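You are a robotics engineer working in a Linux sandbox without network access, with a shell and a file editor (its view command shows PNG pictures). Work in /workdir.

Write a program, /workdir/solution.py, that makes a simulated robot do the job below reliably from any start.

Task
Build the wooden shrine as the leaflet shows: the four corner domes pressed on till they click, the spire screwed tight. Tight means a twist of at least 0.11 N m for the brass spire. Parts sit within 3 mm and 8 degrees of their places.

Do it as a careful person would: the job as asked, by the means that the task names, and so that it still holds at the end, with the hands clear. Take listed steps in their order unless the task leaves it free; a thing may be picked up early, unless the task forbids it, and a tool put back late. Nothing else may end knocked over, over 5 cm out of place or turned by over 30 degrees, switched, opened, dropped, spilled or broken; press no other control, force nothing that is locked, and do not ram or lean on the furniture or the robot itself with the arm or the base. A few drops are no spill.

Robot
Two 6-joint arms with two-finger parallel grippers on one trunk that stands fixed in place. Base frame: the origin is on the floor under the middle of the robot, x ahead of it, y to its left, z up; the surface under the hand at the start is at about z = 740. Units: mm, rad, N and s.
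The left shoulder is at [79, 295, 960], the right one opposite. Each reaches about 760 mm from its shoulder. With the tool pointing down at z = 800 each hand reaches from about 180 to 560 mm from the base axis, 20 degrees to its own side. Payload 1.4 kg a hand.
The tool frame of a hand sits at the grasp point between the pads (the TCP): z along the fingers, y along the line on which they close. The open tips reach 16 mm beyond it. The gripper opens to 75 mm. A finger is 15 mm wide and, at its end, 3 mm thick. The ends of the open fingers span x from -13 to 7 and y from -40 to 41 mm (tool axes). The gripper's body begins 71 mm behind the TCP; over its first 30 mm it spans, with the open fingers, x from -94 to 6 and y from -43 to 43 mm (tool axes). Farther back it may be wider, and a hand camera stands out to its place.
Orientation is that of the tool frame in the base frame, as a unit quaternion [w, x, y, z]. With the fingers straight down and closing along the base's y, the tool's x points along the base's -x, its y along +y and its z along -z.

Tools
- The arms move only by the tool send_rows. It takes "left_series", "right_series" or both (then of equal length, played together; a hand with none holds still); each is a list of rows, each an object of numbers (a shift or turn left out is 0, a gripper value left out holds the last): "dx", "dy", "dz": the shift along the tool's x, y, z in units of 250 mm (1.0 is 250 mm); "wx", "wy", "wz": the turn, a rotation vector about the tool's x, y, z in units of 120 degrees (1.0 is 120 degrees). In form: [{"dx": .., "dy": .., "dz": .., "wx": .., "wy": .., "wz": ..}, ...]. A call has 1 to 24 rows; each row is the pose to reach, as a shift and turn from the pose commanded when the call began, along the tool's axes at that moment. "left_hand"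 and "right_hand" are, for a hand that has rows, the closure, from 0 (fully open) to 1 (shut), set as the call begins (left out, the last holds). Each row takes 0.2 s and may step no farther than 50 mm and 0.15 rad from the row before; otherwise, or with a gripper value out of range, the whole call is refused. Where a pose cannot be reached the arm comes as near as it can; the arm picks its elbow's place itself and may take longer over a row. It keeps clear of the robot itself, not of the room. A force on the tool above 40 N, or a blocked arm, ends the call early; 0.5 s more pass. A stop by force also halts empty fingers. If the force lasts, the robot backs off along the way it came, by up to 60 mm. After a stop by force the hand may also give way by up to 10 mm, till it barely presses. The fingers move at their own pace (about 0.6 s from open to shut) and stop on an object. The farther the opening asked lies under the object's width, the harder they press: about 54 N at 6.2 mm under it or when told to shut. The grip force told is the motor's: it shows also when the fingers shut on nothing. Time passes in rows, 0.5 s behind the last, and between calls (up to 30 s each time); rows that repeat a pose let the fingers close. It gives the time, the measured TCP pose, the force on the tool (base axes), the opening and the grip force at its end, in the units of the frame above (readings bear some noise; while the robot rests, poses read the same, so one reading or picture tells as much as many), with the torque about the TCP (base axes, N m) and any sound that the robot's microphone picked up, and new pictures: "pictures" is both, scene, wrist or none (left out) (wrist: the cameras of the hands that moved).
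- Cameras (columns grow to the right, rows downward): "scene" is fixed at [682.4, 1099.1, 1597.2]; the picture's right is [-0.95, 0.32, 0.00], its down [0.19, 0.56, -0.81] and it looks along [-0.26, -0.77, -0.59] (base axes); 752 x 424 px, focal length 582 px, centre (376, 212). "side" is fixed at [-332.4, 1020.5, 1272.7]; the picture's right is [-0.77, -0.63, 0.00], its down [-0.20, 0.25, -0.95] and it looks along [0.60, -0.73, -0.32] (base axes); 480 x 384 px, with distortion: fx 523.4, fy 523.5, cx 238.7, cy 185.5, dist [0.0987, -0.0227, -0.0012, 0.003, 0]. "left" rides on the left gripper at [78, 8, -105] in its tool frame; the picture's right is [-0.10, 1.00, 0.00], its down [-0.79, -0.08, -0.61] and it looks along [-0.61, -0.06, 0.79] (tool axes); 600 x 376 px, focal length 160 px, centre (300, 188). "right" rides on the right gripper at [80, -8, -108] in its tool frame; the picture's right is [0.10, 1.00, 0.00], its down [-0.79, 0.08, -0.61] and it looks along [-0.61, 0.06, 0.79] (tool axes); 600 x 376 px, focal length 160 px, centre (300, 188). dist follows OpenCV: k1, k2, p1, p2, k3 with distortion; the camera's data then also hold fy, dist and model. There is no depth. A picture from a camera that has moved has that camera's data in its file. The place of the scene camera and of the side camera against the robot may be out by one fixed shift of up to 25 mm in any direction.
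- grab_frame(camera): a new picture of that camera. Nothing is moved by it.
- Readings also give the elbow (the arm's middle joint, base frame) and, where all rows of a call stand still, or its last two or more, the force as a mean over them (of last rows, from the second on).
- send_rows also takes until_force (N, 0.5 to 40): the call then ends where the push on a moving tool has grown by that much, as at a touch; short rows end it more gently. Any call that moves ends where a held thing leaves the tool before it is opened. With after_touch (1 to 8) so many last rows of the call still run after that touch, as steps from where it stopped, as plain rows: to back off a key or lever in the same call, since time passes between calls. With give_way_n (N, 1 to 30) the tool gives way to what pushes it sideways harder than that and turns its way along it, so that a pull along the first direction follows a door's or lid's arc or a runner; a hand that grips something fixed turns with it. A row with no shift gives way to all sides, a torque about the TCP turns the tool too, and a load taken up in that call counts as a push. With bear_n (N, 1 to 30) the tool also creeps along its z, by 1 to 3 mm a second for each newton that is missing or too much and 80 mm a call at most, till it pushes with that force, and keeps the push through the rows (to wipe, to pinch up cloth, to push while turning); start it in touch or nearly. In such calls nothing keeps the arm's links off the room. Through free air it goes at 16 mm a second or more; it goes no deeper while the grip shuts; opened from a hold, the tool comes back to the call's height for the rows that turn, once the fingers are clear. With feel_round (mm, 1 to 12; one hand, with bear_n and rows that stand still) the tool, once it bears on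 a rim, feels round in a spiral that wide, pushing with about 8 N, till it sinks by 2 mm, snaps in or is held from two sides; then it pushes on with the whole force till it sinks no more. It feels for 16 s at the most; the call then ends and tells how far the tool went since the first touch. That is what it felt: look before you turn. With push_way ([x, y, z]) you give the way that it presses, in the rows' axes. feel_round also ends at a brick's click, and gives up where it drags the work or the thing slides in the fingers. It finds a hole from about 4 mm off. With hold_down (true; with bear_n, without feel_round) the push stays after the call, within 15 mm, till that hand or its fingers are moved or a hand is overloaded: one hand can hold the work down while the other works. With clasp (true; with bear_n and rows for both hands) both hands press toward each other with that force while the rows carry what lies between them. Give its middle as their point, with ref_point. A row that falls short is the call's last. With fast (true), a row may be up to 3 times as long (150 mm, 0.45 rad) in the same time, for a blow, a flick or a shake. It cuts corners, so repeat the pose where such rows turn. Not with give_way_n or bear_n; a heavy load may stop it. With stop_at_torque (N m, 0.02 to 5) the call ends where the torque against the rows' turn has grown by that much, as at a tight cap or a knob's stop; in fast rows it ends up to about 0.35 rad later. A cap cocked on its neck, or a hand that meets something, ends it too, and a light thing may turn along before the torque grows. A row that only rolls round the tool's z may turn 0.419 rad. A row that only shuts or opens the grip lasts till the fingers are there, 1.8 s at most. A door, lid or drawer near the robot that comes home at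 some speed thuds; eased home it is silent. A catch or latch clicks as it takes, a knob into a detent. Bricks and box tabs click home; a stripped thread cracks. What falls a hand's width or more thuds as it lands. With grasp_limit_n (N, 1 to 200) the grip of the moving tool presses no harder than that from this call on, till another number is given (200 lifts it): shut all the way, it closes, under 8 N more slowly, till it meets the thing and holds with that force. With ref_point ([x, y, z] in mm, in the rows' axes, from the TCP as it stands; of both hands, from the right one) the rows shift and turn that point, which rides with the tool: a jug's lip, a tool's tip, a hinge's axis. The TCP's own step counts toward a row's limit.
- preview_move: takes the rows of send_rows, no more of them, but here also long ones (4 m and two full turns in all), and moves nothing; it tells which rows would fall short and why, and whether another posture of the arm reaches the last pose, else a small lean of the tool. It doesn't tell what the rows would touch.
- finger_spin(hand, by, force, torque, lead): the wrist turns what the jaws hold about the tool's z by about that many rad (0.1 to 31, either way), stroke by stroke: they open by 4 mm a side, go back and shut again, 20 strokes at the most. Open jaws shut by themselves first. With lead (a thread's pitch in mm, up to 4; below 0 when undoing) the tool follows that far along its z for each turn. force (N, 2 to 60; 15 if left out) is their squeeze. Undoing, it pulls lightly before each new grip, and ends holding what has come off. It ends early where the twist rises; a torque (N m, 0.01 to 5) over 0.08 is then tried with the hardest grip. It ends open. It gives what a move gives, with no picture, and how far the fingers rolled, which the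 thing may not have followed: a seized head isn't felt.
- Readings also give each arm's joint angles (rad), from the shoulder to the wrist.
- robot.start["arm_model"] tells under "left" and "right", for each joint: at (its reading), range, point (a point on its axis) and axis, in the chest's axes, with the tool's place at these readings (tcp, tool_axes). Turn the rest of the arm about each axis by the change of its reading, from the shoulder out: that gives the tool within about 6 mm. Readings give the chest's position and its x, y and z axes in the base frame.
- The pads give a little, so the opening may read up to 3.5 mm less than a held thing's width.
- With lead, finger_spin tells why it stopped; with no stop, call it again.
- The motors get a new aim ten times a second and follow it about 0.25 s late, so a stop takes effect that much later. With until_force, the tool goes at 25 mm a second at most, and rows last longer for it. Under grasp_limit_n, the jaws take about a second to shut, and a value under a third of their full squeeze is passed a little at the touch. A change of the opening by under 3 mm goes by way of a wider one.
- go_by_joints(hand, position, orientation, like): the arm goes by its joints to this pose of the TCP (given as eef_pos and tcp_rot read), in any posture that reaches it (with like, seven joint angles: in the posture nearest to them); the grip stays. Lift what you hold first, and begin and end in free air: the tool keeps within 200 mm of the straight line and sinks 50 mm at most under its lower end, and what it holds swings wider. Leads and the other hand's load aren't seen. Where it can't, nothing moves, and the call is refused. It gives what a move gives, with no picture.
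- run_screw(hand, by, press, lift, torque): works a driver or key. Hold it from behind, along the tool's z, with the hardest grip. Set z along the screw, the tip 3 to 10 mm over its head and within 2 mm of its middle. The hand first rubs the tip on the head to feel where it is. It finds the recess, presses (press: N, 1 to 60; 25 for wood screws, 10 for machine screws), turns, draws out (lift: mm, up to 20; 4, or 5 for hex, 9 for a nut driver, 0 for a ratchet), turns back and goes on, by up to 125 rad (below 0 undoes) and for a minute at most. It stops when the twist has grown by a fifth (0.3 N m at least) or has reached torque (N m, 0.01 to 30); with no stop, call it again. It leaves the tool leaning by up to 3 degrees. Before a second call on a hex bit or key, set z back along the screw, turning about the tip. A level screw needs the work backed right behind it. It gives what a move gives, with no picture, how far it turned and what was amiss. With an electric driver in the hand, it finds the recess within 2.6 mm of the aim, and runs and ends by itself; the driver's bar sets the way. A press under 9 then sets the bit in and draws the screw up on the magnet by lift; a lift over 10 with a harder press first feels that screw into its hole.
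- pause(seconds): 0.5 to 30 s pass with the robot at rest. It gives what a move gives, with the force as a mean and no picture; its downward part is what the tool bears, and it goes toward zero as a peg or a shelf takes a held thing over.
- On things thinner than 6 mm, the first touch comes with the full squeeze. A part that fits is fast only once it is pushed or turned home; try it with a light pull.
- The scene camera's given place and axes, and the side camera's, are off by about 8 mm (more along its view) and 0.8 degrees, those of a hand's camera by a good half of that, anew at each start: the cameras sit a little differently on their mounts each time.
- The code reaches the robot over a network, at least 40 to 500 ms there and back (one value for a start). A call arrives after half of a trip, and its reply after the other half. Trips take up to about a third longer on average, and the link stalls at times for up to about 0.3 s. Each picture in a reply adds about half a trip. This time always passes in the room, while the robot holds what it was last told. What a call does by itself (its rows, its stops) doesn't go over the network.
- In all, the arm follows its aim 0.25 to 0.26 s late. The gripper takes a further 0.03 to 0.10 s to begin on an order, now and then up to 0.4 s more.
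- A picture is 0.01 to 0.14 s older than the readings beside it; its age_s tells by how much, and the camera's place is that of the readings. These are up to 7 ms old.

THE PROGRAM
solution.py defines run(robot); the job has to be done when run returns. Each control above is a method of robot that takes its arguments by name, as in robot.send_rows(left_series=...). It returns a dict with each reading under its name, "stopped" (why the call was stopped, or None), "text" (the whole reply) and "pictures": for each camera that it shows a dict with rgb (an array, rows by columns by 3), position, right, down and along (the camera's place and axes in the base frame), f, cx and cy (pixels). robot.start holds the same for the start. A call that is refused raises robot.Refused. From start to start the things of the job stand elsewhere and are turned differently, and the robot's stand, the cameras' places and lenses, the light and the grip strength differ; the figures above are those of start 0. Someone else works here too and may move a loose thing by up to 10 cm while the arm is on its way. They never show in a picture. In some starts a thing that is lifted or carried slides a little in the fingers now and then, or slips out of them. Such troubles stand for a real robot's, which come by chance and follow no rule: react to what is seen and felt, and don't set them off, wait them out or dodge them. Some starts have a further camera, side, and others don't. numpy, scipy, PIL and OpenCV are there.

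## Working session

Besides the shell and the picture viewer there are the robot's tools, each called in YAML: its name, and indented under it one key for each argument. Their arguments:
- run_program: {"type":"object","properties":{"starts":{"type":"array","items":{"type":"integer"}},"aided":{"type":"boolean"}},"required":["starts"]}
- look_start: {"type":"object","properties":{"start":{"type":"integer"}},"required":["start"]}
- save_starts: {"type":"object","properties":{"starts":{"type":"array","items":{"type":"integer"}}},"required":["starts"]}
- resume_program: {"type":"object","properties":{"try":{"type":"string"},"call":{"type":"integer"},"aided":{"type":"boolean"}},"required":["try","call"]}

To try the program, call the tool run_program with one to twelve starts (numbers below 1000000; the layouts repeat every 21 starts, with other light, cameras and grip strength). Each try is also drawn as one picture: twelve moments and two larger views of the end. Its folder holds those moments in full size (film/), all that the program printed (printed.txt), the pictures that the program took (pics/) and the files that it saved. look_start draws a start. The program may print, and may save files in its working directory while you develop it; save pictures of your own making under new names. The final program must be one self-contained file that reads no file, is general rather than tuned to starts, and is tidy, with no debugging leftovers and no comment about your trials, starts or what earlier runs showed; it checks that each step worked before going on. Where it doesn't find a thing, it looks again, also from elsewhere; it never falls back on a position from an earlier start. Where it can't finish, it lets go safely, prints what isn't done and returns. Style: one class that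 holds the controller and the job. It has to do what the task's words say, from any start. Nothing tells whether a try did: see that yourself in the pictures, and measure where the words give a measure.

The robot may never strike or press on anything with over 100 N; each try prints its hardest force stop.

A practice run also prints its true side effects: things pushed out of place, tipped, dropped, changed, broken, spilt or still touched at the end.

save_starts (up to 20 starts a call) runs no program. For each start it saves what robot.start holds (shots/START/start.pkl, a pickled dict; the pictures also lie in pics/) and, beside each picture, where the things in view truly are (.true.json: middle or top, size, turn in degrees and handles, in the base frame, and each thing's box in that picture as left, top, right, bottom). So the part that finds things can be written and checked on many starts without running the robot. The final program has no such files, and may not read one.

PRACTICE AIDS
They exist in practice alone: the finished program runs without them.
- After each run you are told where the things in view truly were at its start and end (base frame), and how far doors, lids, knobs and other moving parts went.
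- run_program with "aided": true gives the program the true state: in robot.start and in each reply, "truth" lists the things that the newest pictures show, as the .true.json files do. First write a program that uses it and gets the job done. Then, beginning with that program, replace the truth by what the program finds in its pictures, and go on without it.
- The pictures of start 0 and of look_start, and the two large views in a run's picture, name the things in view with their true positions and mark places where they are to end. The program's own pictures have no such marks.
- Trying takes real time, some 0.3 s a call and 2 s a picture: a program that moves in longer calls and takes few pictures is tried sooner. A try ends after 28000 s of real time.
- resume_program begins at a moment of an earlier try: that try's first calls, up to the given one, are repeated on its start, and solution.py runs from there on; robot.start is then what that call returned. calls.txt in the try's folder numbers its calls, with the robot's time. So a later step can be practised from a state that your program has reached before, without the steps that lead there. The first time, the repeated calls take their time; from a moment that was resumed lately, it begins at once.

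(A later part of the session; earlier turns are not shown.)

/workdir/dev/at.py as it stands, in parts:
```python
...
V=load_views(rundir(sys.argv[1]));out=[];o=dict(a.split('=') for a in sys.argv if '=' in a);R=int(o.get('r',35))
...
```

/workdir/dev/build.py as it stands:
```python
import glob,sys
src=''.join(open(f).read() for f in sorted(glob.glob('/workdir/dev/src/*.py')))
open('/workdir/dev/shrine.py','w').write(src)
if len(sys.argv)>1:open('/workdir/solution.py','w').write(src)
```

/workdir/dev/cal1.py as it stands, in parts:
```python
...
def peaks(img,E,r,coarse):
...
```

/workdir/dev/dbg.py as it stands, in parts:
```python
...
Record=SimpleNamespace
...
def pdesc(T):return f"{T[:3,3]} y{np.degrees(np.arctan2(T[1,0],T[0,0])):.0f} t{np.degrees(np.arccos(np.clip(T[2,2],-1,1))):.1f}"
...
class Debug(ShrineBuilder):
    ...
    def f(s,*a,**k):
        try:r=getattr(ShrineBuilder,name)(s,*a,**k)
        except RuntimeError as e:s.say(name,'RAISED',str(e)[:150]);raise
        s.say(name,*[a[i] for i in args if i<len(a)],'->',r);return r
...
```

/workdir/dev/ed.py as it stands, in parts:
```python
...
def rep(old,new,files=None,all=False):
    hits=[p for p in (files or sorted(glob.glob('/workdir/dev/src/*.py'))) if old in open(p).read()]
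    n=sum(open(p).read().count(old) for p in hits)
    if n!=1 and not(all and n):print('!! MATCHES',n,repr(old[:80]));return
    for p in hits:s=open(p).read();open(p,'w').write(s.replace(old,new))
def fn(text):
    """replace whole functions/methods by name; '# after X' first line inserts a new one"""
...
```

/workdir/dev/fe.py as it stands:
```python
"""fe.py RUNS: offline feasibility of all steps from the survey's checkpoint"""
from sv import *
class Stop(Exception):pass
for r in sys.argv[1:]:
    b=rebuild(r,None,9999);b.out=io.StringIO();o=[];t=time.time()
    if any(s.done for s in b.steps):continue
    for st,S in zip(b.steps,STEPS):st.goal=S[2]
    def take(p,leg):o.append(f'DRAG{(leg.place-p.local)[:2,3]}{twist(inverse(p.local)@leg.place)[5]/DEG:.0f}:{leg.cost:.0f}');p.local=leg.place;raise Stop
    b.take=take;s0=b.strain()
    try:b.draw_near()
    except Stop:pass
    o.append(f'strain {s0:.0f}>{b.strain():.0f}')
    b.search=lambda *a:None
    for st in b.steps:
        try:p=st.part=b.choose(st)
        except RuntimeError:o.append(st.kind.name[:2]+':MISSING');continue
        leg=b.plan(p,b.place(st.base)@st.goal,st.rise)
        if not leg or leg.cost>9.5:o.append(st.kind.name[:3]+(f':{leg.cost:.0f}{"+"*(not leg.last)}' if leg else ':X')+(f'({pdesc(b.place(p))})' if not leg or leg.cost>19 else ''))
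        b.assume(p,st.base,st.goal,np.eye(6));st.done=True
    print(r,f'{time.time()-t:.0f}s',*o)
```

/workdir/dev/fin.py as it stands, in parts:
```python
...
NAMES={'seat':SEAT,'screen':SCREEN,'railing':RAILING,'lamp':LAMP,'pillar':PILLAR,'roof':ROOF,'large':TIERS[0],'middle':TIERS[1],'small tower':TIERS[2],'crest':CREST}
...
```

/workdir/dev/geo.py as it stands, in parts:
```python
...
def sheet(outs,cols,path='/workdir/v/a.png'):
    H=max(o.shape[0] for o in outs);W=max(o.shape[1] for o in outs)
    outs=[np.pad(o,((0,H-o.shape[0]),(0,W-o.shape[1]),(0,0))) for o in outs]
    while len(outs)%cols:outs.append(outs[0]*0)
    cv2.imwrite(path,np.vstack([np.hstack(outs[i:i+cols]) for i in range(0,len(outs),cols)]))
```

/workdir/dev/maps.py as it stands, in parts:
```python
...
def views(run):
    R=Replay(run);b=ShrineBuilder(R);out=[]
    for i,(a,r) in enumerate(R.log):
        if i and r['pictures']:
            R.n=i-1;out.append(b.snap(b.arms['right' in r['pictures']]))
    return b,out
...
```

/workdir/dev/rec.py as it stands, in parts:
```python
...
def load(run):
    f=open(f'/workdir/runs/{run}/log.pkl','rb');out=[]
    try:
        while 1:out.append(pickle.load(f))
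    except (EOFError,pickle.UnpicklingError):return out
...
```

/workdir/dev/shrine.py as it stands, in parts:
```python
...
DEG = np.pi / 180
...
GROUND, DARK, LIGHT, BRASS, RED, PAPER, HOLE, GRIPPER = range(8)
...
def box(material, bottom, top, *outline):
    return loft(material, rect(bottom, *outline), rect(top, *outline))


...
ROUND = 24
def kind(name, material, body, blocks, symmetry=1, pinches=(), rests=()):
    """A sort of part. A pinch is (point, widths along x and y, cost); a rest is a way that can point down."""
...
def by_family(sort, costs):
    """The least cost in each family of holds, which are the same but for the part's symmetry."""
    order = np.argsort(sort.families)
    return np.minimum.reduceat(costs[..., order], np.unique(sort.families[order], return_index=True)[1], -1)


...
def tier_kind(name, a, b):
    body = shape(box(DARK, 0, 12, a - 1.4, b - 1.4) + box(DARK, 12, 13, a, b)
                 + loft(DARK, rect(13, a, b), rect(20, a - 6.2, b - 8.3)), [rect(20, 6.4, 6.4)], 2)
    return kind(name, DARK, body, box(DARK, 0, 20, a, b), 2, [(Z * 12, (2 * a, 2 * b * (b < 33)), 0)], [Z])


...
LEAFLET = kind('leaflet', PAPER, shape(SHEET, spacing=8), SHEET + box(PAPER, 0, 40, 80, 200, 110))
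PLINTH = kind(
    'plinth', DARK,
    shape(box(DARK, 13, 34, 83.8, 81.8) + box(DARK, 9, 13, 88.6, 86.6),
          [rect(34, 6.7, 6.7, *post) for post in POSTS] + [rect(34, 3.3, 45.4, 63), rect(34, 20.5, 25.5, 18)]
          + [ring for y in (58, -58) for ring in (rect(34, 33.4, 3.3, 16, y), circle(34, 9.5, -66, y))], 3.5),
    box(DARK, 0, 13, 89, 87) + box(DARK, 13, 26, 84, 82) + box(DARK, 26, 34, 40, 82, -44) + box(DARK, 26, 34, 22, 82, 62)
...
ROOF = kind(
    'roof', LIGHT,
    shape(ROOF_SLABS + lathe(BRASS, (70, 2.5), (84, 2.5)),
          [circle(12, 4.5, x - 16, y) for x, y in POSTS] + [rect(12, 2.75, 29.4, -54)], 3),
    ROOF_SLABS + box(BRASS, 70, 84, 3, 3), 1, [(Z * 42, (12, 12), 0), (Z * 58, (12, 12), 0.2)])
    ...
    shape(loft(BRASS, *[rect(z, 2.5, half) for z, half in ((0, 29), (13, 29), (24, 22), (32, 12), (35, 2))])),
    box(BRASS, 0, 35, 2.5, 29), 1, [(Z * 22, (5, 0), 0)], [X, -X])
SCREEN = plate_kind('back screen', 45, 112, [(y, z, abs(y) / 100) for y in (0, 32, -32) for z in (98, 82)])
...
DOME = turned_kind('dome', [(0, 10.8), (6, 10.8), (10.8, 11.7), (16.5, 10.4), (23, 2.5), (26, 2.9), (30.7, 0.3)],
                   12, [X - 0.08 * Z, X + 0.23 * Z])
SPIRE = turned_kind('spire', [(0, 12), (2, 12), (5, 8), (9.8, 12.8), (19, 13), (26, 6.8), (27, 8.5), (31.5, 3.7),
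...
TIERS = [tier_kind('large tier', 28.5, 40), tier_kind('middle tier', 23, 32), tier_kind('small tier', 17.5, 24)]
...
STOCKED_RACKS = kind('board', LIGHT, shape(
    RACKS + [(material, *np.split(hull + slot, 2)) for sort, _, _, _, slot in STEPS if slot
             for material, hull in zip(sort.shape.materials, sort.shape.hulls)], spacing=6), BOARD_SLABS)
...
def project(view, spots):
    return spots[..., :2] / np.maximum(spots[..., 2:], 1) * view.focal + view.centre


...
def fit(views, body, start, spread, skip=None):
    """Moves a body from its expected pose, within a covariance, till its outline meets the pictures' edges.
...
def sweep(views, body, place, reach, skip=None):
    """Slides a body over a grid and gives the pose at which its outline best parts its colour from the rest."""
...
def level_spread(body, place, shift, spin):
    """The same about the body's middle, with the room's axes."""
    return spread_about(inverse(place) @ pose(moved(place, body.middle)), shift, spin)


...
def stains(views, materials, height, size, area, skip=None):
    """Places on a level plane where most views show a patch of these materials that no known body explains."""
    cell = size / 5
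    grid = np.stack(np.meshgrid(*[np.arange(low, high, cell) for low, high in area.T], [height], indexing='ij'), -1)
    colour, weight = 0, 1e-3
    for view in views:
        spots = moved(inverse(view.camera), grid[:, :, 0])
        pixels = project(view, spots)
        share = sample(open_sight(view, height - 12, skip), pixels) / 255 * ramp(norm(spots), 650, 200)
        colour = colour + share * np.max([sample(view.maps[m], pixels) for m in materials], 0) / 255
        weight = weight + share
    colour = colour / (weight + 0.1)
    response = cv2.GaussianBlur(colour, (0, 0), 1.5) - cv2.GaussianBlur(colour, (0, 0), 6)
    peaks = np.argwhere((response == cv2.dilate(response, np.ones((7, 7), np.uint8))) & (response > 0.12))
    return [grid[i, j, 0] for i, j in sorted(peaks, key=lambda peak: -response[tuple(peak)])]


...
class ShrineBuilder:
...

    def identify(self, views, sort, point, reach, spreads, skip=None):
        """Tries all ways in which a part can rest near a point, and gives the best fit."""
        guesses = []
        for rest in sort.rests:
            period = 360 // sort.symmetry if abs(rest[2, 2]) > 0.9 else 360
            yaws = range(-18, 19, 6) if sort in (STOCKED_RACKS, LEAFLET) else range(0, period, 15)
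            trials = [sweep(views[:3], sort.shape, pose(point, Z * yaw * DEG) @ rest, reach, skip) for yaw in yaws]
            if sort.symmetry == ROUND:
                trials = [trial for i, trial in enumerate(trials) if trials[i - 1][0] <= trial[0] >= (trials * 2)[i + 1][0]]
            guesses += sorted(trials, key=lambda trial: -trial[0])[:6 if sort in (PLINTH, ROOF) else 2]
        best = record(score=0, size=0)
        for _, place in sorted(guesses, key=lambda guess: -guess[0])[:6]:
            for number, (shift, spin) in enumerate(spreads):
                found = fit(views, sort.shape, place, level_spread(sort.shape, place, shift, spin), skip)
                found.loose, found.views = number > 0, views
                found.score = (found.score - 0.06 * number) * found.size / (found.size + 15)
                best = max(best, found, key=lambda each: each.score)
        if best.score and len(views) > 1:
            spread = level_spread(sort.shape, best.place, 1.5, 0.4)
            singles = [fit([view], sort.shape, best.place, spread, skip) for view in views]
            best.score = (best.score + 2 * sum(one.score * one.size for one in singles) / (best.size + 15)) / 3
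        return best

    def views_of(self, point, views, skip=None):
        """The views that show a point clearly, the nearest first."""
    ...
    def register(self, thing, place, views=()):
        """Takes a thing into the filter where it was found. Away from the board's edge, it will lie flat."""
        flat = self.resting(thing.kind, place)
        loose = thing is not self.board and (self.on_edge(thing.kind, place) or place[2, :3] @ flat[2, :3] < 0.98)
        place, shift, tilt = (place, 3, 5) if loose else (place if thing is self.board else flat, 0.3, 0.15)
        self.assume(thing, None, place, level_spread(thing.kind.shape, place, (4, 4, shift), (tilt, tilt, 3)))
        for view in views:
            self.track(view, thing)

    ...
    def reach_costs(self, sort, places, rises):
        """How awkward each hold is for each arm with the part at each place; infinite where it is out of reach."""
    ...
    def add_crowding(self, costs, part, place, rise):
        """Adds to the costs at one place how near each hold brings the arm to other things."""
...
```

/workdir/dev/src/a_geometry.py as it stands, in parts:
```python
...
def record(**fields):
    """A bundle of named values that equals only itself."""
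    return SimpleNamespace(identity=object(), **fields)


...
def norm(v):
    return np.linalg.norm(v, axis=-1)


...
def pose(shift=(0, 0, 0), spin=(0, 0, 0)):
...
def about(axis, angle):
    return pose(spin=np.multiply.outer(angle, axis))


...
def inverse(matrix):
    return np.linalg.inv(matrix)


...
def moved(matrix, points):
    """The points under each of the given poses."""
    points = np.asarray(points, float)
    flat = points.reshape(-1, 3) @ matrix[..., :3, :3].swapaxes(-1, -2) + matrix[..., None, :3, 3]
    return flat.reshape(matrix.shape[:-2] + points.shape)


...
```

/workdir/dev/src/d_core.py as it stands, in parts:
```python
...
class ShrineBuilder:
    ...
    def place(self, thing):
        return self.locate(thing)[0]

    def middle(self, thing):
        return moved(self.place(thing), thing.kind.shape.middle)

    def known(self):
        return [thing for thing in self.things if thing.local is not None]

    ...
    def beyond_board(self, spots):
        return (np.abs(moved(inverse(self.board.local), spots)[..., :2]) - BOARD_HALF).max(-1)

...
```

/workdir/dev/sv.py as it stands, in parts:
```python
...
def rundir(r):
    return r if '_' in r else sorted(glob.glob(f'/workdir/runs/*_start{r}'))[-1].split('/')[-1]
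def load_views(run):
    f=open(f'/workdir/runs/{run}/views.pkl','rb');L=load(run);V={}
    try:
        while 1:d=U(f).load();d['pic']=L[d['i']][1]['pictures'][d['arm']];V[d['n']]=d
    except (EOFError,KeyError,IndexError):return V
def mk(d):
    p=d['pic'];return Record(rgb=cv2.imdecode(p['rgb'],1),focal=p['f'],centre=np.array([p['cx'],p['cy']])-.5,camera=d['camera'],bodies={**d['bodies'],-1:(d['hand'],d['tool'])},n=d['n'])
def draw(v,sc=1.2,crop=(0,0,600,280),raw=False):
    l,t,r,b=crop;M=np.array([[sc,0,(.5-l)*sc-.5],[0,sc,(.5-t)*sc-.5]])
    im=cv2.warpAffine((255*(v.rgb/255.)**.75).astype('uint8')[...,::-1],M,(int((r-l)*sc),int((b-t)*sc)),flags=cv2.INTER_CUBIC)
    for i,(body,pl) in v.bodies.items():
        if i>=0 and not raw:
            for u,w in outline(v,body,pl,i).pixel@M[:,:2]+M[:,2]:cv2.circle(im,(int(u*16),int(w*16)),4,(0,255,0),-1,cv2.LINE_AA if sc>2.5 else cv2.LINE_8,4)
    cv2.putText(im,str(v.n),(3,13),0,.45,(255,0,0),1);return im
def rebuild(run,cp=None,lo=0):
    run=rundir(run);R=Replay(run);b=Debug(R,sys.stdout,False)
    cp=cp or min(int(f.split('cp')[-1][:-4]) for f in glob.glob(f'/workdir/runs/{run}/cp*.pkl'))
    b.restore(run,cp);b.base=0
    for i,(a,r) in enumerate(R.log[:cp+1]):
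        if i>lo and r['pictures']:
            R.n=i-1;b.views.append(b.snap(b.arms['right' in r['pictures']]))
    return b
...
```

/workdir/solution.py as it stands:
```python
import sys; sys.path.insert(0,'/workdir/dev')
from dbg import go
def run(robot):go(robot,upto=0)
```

```bash
cd /workdir/dev; echo 0 1 2 3 4 5 6 7 8 9 10 11 12 34 14 15 16 17 18 19 20 | xargs -n 3 -P 2 python3 fe.py 2>&1 | sort -n | cut -c1-330
```

```text
0 8s DRAG[-38.8 -16.1]-12:6 strain 11>6 lar:X([362.8 415.7 739. ] y-7 t16.4)
1 6s strain 4>4 lam:X([ 650.2 -470.3  739.9] y1 t0.1) lar:14+
2 3s strain 4>4
3 20s strain 6>6 lar:X([404.1   7.9 749.4] y6 t0.1) mid:13+ spi:13+
4 6s strain 8>8 lam:X([ 619.4 -278.6  741. ] y1 t0.3) dom:10 lar:14+
5 6s DRAG[-29.7 -29.7]-0:6 strain 17>12 bac:13 pil:11 lar:18+ mid:11
6 10s strain 2>2 dom:23+([223.6 -49.9 758.3] y-32 t123.4) lar:15+ mid:X([686.5 171.3 740.2] y122 t0.1) sma:10
7 6s strain 4>4 dom:X([193.7 240.9 739.9] y-0 t0.0) sp:MISSING
8 13s strain 4>4 dom:15+ dom:X([256.7 -92.  757.6] y-11 t124.3) lar:19+([559.5 219.8 749.8] y112 t0.6)
9 17s strain 2>2 roo:12+ dom:14+ spi:12+
10 6s strain 6>6 lam:X([ 557.7 -327.7  750.4] y1 t87.7) dom:10 lar:X([663.5 281.2 740.3] y82 t0.1) sma:12
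11 15s strain 3>3 rai:X([ 421.6 -248.1  751.2] y0 t0.2) roo:12+ dom:15+ lar:X([626.7 339.2 745.6] y-0 t11.2) mid:13+ spi:14+
12 11s strain 3>3 dom:X([200.1  38.6 758.7] y-49 t124.2) lar:17+ mid:10 sma:11
14 8s strain 7>7 sea:16 lam:19+([ 381.1 -519.2  750.3] y-93 t87.8) lar:X([495.8 276.6 750. ] y-10 t0.5) mid:13+
15 4s strain 17>17 bac:X([ 547.4 -311.2  752.1] y-0 t0.2) lam:12 pil:13 lar:X([786.5 285.6 756.4] y-173 t172.9)
16 7s DRAG[-38.8 -16.1]-0:6 strain 8>4
17 11s strain 4>4 lar:16+ spi:15+
18 9s strain 3>3 lar:15+
19 10s DRAG[-17.7 -17.7]-12:6 strain 12>7 lam:X([ 642.9 -204.5  740. ] y2 t0.0) dom:14+ lar:12
20 5s DRAG[ -9.6 -23.1]0:6 strain 10>6 lam:13 lar:X([719.1 257.6 740.2] y5 t0.2) mid:11
34 15s strain 3>3 dom:14+ lar:16+
```

```bash
cd /workdir/dev; cat at.py; cat > t1.py <<'E'
from sv import *
out=[]
for s,p in (('6',(224,-50,750)),('8',(257,-92,750)),('12',(200,39,750)),('7',(194,241,750)),('15',(786,286,750)),('0',(363,416,750))):
    run=rundir(s);V=load_views(run);b=rebuild(s,None,9999);p=np.array(p,float);cp=min(int(f.split('cp')[-1][:-4]) for f in glob.glob(f'/workdir/runs/{run}/cp*.pkl'))
    c=[]
    for n,d in V.items():
        v=Record(focal=160,centre=np.array([299.5,187.5]));q=moved(inverse(d['camera']),p);u=project(v,q)
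        if n<=cp and 30<u[0]<570 and 20<u[1]<190:c.append((norm(q),n))
    for _,n in sorted(c)[:2]:
        v=mk(V[n]);u,w=project(v,moved(inverse(v.camera),p));v.bodies={t.index:(t.kind.shape,b.place(t)) for t in b.known()}
        R=30 if s not in('15','0') else 60
        out.append(draw(v,120/R,(u-R,w-R,u+R,w+R))[:238,:238])
geo.sheet(out,6)
for s in '0 15 11 20'.split():print([(t['centre'],t['yaw'],t['tilt']) for t in load(rundir(s))[0][1]['truth'] if 'large' in t['name']])
E
python3 t1.py
```

```text
"""at.py RUN x,y,z n1 n2 ... : crops about a point"""
from sv import *
V=load_views(rundir(sys.argv[1]));out=[];o=dict(a.split('=') for a in sys.argv if '=' in a);R=int(o.get('r',35))
for a in sys.argv[2:]:
    if ',' in a:p=np.array(eval(a),float)
    elif a.isdigit():
        v=mk(V[int(a)]);u,w=project(v,moved(inverse(v.camera),p));out.append(draw(v,float(o.get('s',3.4)),(u-R,w-R,u+R,w+R),'raw' in sys.argv))
geo.sheet(out,min(6,len(out)))
[([374.0, 415.0, 759.0], -98.0, 0)]
[([774.0, 290.0, 750.0], 97.0, 0)]
[([631.0, 337.0, 755.0], 90.0, 11)]
[([715.0, 269.0, 750.0], -84.0, 0)]
```

View /workdir/v/a.png

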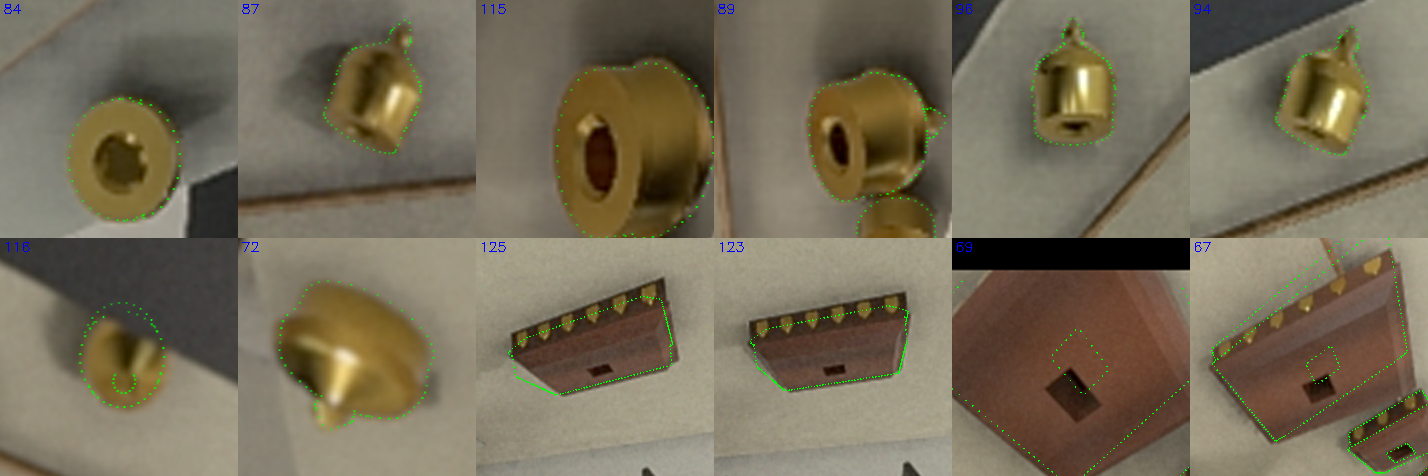

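```bash
cd /workdir/dev; cat > ck.py <<'E'
"""ck.py STARTS: surveyed poses against the truth"""
from sv import *
from fin import NAMES
def cp0(run):return min(int(f.split('cp')[-1][:-4]) for f in glob.glob(f'/workdir/runs/{run}/cp*.pkl'))
def errs(b,T,only=None):
    pl=[t for t in T if 'plinth' in t['name']][0];off=b.plinth.local[:3,3]+17*Z-pl['centre'];off[2]=0;o=[]
    for p in b.parts:
        ts=[t for t in T if any(k in t['name'] and s is p.kind for k,s in NAMES.items())]
        if p.local is None:o.append(p.kind.name+' MISSING')
        elif ts and p.parent is None:
            t=min(ts,key=lambda t:norm(t['centre']-b.middle(p)));d=b.middle(p)-off-t['centre'];M=b.place(p)
            dt=np.arccos(M[2,2].clip(-1,1))/DEG-t['tilt'];dy=(np.arctan2(M[1,0],M[0,0])/DEG-t['yaw'])%180-90 if p.kind is not LAMP else 0
            if norm(d[:2])>7 or abs(d[2])>3.5 or abs(dt)>4 or abs(dy)>4:o.append(f'{p.kind.name}{d} t{dt:.0f} y{dy:.0f}')
    return o
if __name__=='__main__':
  for s in sys.argv[1:]:
    run=rundir(s);b=rebuild(s,None,9999);print(s,*errs(b,b.robot.log[0][1]['truth']))
E
python3 ck.py 0 1 2 3 4 5 6 7 8 9 10 11 12 34 14 15 16 17 18 19 20
```

```text
0 large tier[ -3.2   0.3 -10.4] t16 y1
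1 roof[-28.4 -31.3  -0.4] t0 y-0
2
3
4
5
6
7 spire MISSING
8
9
10 seat[10.2 75.3  0.1] t0 y-4
11
12
34
14
15 large tier[ 7.2 -3.6 -3.5] t173 y-0
16
17
18
19 middle tier[-43.1 -73.4   0.6] t0 y1
20 small tier[ -8.  -49.5   0.5] t0 y-4
```

```bash
cd /workdir/dev; grep -h 'identify.*large' ../runs/023_start0/out.txt ../runs/023_start15/out.txt | cut -c1-130; cat > t1.py <<'E'
from sv import *
for s,ns in(('023_start0',None),('023_start15',None)):
    b=rebuild(s,None,32);p=b.parts[15];c=b.middle(p);p.local=None
    V=b.views_of(c,b.views)[:4];sp=[((4,4,1),(.5,.5,8)),((4,4,5),(9,9,8))]
    for z in (740,749):
      for d in ((0,0),(-8,5)):b.identify(V,p.kind,np.r_[c[:2]+d,z],22,sp)
    print(b.beyond_board(c))
E
python3 t1.py | cut -c1-130
```

```text
57 identify [v55 v57 v53 v51] large tier [518.7 445.6 740. ] -> <0.36 1366 [532.8 451.8 758.5] y-60 t177.8>
63 identify [v60 v63 v42 v49] large tier [311.7  40.6 749. ] -> <0.26 1349 [314.9  19.4 778.6] y-15 t177.5>
67 identify [v65 v67 v51 v60] large tier [365.7 400.6 749. ] -> <0.78 1550 [364.3 417.7 749.8] y-8 t0.4>
69 identify [v57 v55 v69 v67] large tier [437.7 436.6 749. ] -> <0.34 1791 [420.2 449.7 748.6] y9 t1.2>
57 identify [v57 v55 v47 v53] large tier [766.7 291.5 740. ] -> <0.65 809 [783.3 288.8 756.1] y-173 t178.2>
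63 identify [v63 v60 v42 v49] large tier [388.7  21.5 749. ] -> <0.34 1127 [410.7  17.6 765.4] y-62 t178.6>
66 identify [v66 v60 v63 v42] large tier [397.7 -59.5 749. ] -> <0.14 1497 [405.2 -49.5 753.9] y86 t0.3>
71 identify [v71 v69 v60 v66] large tier [379.7 300.5 749. ] -> <0.43 1114 [365.3 329.  770.4] y-22 t179.5>
75 identify [v73 v75 v55 v53] large tier [874.7 579.5 740. ] -> <0.43 651 [887.1 609.6 764.6] y-107 t156.9 loose>
79 identify [v77 v79 v53 v60] large tier [469.7 579.5 740. ] -> <0.19 1238 [464.  617.2 757. ] y-99 t179.9>
83 identify [v83 v81 v77 v79] large tier [703.7 579.5 740. ] -> <0.32 1155 [698.9 613.3 761.3] y-90 t179.4>
85 identify [v83 v81 v85 v77] large tier [640.7 579.5 740. ] -> <0.22 1509 [639.3 616.8 754.9] y-99 t179.1>
85 identify [v77 v79 v53 v51] large tier [532.7 579.5 740. ] -> <0.41 1074 [546.  619.7 756.3] y-92 t178.6>
89 identify [v87 v89 v77 v51] large tier [361.7 579.5 740. ] -> <0.34 1425 [344.  619.4 756. ] y-88 t178.0>diverged at 38 {'right_series'} {'camera'}
```

```bash
cd /workdir/dev; sed -i "s/R.n=i-1;b.views.append(b.snap(b.arms\['right' in r\['pictures'\]\]))/R.n=i-1;arm=b.arms['right' in r['pictures']];arm.angles=TUCKED;b.views.append(b.snap(arm))/" sv.py
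cat > e1.py <<'E'
from ed import *
rep("[X - 0.08 * Z, X + 0.23 * Z])","[X - 0.08 * Z, X + 0.23 * Z, X + 0.68 * Z])")
rep("    peaks = np.argwhere((response == cv2.dilate(response, np.ones((7, 7), np.uint8))) & (response > 0.12))","    peaks = (response == cv2.dilate(response, np.ones((7, 7), np.uint8))) & (response > 0.12)\n    peaks = np.argwhere(peaks[1:-1, 1:-1]) + 1")
rep("(place, 3, 5) if loose","(place, 1.5, 1.5) if loose")
fn('''
    def identify(self, views, sort, point, reach, spreads, skip=None):
        """Tries all ways in which a part can rest near a point, and gives the best fit. Odd ways count for less."""
        guesses = []
        for rest in sort.rests:
            period = 360 // sort.symmetry if abs(rest[2, 2]) > 0.9 else 360
            yaws = range(-18, 19, 6) if sort in (STOCKED_RACKS, LEAFLET) else range(0, period, 15)
            trials = [sweep(views[:3], sort.shape, pose(point, Z * yaw * DEG) @ rest, reach, skip) for yaw in yaws]
            if sort.symmetry == ROUND:
                trials = [trial for i, trial in enumerate(trials) if trials[i - 1][0] <= trial[0] >= (trials * 2)[i + 1][0]]
            guesses += sorted(trials, key=lambda trial: -trial[0])[:6 if sort in (PLINTH, ROOF) else 2]
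        best = record(score=0, size=0)
        for _, place in sorted(guesses, key=lambda guess: -guess[0])[:6]:
            for number, (shift, spin) in enumerate(spreads):
                found = fit(views, sort.shape, place, level_spread(sort.shape, place, shift, spin), skip)
                found.score -= 0.06 * number + 0.2 * (sort in TIERS and place[2, 2] < 0)
                found.score, found.views = found.score * found.size / (found.size + 15), views
                best = max(best, found, key=lambda each: each.score)
        if best.score and len(views) > 1:
            spread = level_spread(sort.shape, best.place, 1.5, 0.4)
            singles = [fit([view], sort.shape, best.place, spread, skip) for view in views]
            best.score = (best.score + 2 * sum(one.score * one.size for one in singles) / (best.size + 15)) / 3
        return best
''')
E
python3 e1.py; python3 build.py; python3 t1.py | cut -c1-130
```

```text
95 identify [v69 v67 v65 v71] large tier [363.3 418.5 740. ] -> <0.83 1773 [364.8 417.5 749.7] y-8 t0.3>
95 identify [v69 v67 v65 v71] large tier [355.3 423.5 740. ] -> <0.83 1770 [364.8 417.5 749.7] y172 t0.3>
95 identify [v69 v67 v65 v71] large tier [363.3 418.5 749. ] -> <0.83 1771 [364.8 417.5 749.7] y172 t0.3>
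95 identify [v69 v67 v65 v71] large tier [355.3 423.5 749. ] -> <0.83 1771 [364.8 417.5 749.7] y172 t0.3>
-24.828991590362648
125 identify [v125 v123 v57 v55] large tier [785.2 285.4 740. ] -> <0.68 1188 [783.3 285.7 737.8] y6 t0.6>
125 identify [v125 v123 v57 v55] large tier [777.2 290.4 740. ] -> <0.68 1188 [783.3 285.7 737.8] y6 t0.6>
125 identify [v125 v123 v57 v55] large tier [785.2 285.4 749. ] -> <0.54 1170 [782.8 287.5 741.1] y4 t2.9>
125 identify [v125 v123 v57 v55] large tier [777.2 290.4 749. ] -> <0.54 1172 [782.9 287.5 741.1] y4 t2.9>
118.8829744694113
```

```bash
cd /workdir/dev; cat > e1.py <<'E'
from ed import *
rep("[(Z * 22, (5, 0), 0)], [X, -X])","[(Z * 22, (5, 0), 0), ((0, 13, 19.5), (5, 0), 1), ((0, -13, 19.5), (5, 0), 1)], [X, -X])")
rep("    return kind(name, DARK, body, box(DARK, 0, 20, a, b), 2, [(Z * 12, (2 * a, 2 * b * (b < 33)), 0)], [Z])",
"    pinches = [(Z * 12, (2 * a, 2 * b * (b < 33)), 0)] + [((0, y, 12), (2 * a, 0), 1) for y in (b / 2, -b / 2)]\n    return kind(name, DARK, body, box(DARK, 0, 20, a, b), 2, pinches, [Z])")
E
python3 e1.py; python3 build.py; cat > t2.py <<'E'
from sv import *
b=rebuild(sys.argv[1],None,9999);b.out=io.StringIO();start=b.plinth.local;print(pdesc(start),pdesc(b.board.local),pdesc(b.leaflet.local))
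save=[(p.parent,p.local) for p in b.parts]
def rehearse(place):
    b.plinth.local=place;o={}
    for p,(a,l) in zip(b.parts,save):p.parent,p.local=a,(l if a is not None else None)
    for p,st in zip(b.parts,b.steps):
        T=b.place(st.base)@st.goal
        places=np.array([T]+([b.place(p)] if p.local is not None else []));rises=[st.rise,20][:len(places)]
        c=b.reach_costs(p.kind,places,rises)
        if p.local is None:c[:,:,(T@p.kind.holds)[:,2,2]>-.72]=np.inf
        if p.kind.symmetry<ROUND:
            for k in range(len(places)):b.add_crowding(c[k],p,places[k],rises[k])
        o[p.kind.name[:3]]=max(o.get(p.kind.name[:3],0),by_family(p.kind,c).sum(0).min())
        p.parent,p.local=st.base,st.goal
    return o
for dx,dy,yaw in eval(sys.argv[2]):
    t=time.time();o=rehearse(pose((dx,dy,0))@start@about(Z,yaw*DEG));print(dx,dy,yaw,*[f'{k}:{v:.0f}' for k,v in o.items() if v>2.5],f'{time.time()-t:.1f}s')
E
python3 t2.py 5 "[(x,y,a) for x,y in((0,0),(-42,0),(-30,-30),(-80,0)) for a in(0,-12,-25,25)]" > o1 & python3 t2.py 15 "[(x,y,a) for x,y in((0,0),(-42,0),(-30,-30),(-80,0)) for a in(0,-12,-25,25)]" > o2; wait; paste o1 o2 | expand -t 75
```

```text
[523.1  -7.2 748.5] y0 t0.1 [494.3  -7.5 739.3] y0 t0.2 [720.9 -66.4 744.6] y-10 t3.0                                                                 [533.1 -11.  748.7] y-0 t0.0 [504.4 -10.9 739.6] y-0 t0.2 [728.2 -61.2 744.9] y-11 t4.6
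0 0 0 bac:inf pil:8 lar:inf mid:inf sma:inf 0.4s                           0 0 0 bac:inf pil:8 lar:inf mid:14 sma:14 0.4s
0 0 -12 bac:27 rai:3 pil:8 lar:inf mid:4 sma:4 0.4s                        0 0 -12 bac:21 rai:3 pil:7 dom:4 lar:inf mid:inf sma:inf 0.3s
0 0 -25 bac:9 rai:7 pil:6 dom:3 lar:4 mid:3 sma:3 0.4s                     0 0 -25 bac:7 rai:6 pil:6 dom:inf lar:4 mid:4 sma:5 0.4s
0 0 25 bac:inf pil:6 dom:5 lar:3 mid:3 sma:3 cre:inf 0.4s                  0 0 25 bac:inf pil:6 dom:3 lar:inf cre:inf 0.3s
-42 0 0 bac:8 pil:6 lar:inf 0.4s                                           -42 0 0 bac:8 pil:6 lar:inf 0.4s
-42 0 -12 bac:8 pil:4 lar:3 0.4s                                           -42 0 -12 bac:7 pil:4 lar:3 0.4s
-42 0 -25 bac:3 rai:4 pil:4 0.4s                                           -42 0 -25 bac:3 rai:4 pil:4 0.4s
-42 0 25 bac:inf pil:4 cre:inf 0.4s                                        -42 0 25 bac:inf pil:4 cre:inf 0.4s
-30 -30 0 bac:7 pil:6 lar:inf 0.4s                                         -30 -30 0 bac:6 pil:5 lar:inf 0.4s
-30 -30 -12 bac:8 pil:5 lar:3 0.4s                                         -30 -30 -12 bac:7 pil:4 lar:3 0.4s
-30 -30 -25 bac:3 rai:3 pil:4 0.4s                                         -30 -30 -25 bac:3 pil:4 0.4s
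-30 -30 25 bac:inf pil:4 lar:3 cre:inf 0.4s                                -30 -30 25 bac:inf pil:4 lar:4 cre:inf 0.4s
-80 0 0 bac:4 pil:4 0.4s                                                   -80 0 0 bac:4 pil:4 0.4s
-80 0 -12 bac:3 0.4s                                                       -80 0 -12 bac:3 0.4s
-80 0 -25 bac:3 0.4s                                                       -80 0 -25 bac:3 0.4s
-80 0 25 bac:inf pil:4 cre:4 0.4s                                          -80 0 25 bac:inf pil:4 cre:4 0.4s
```

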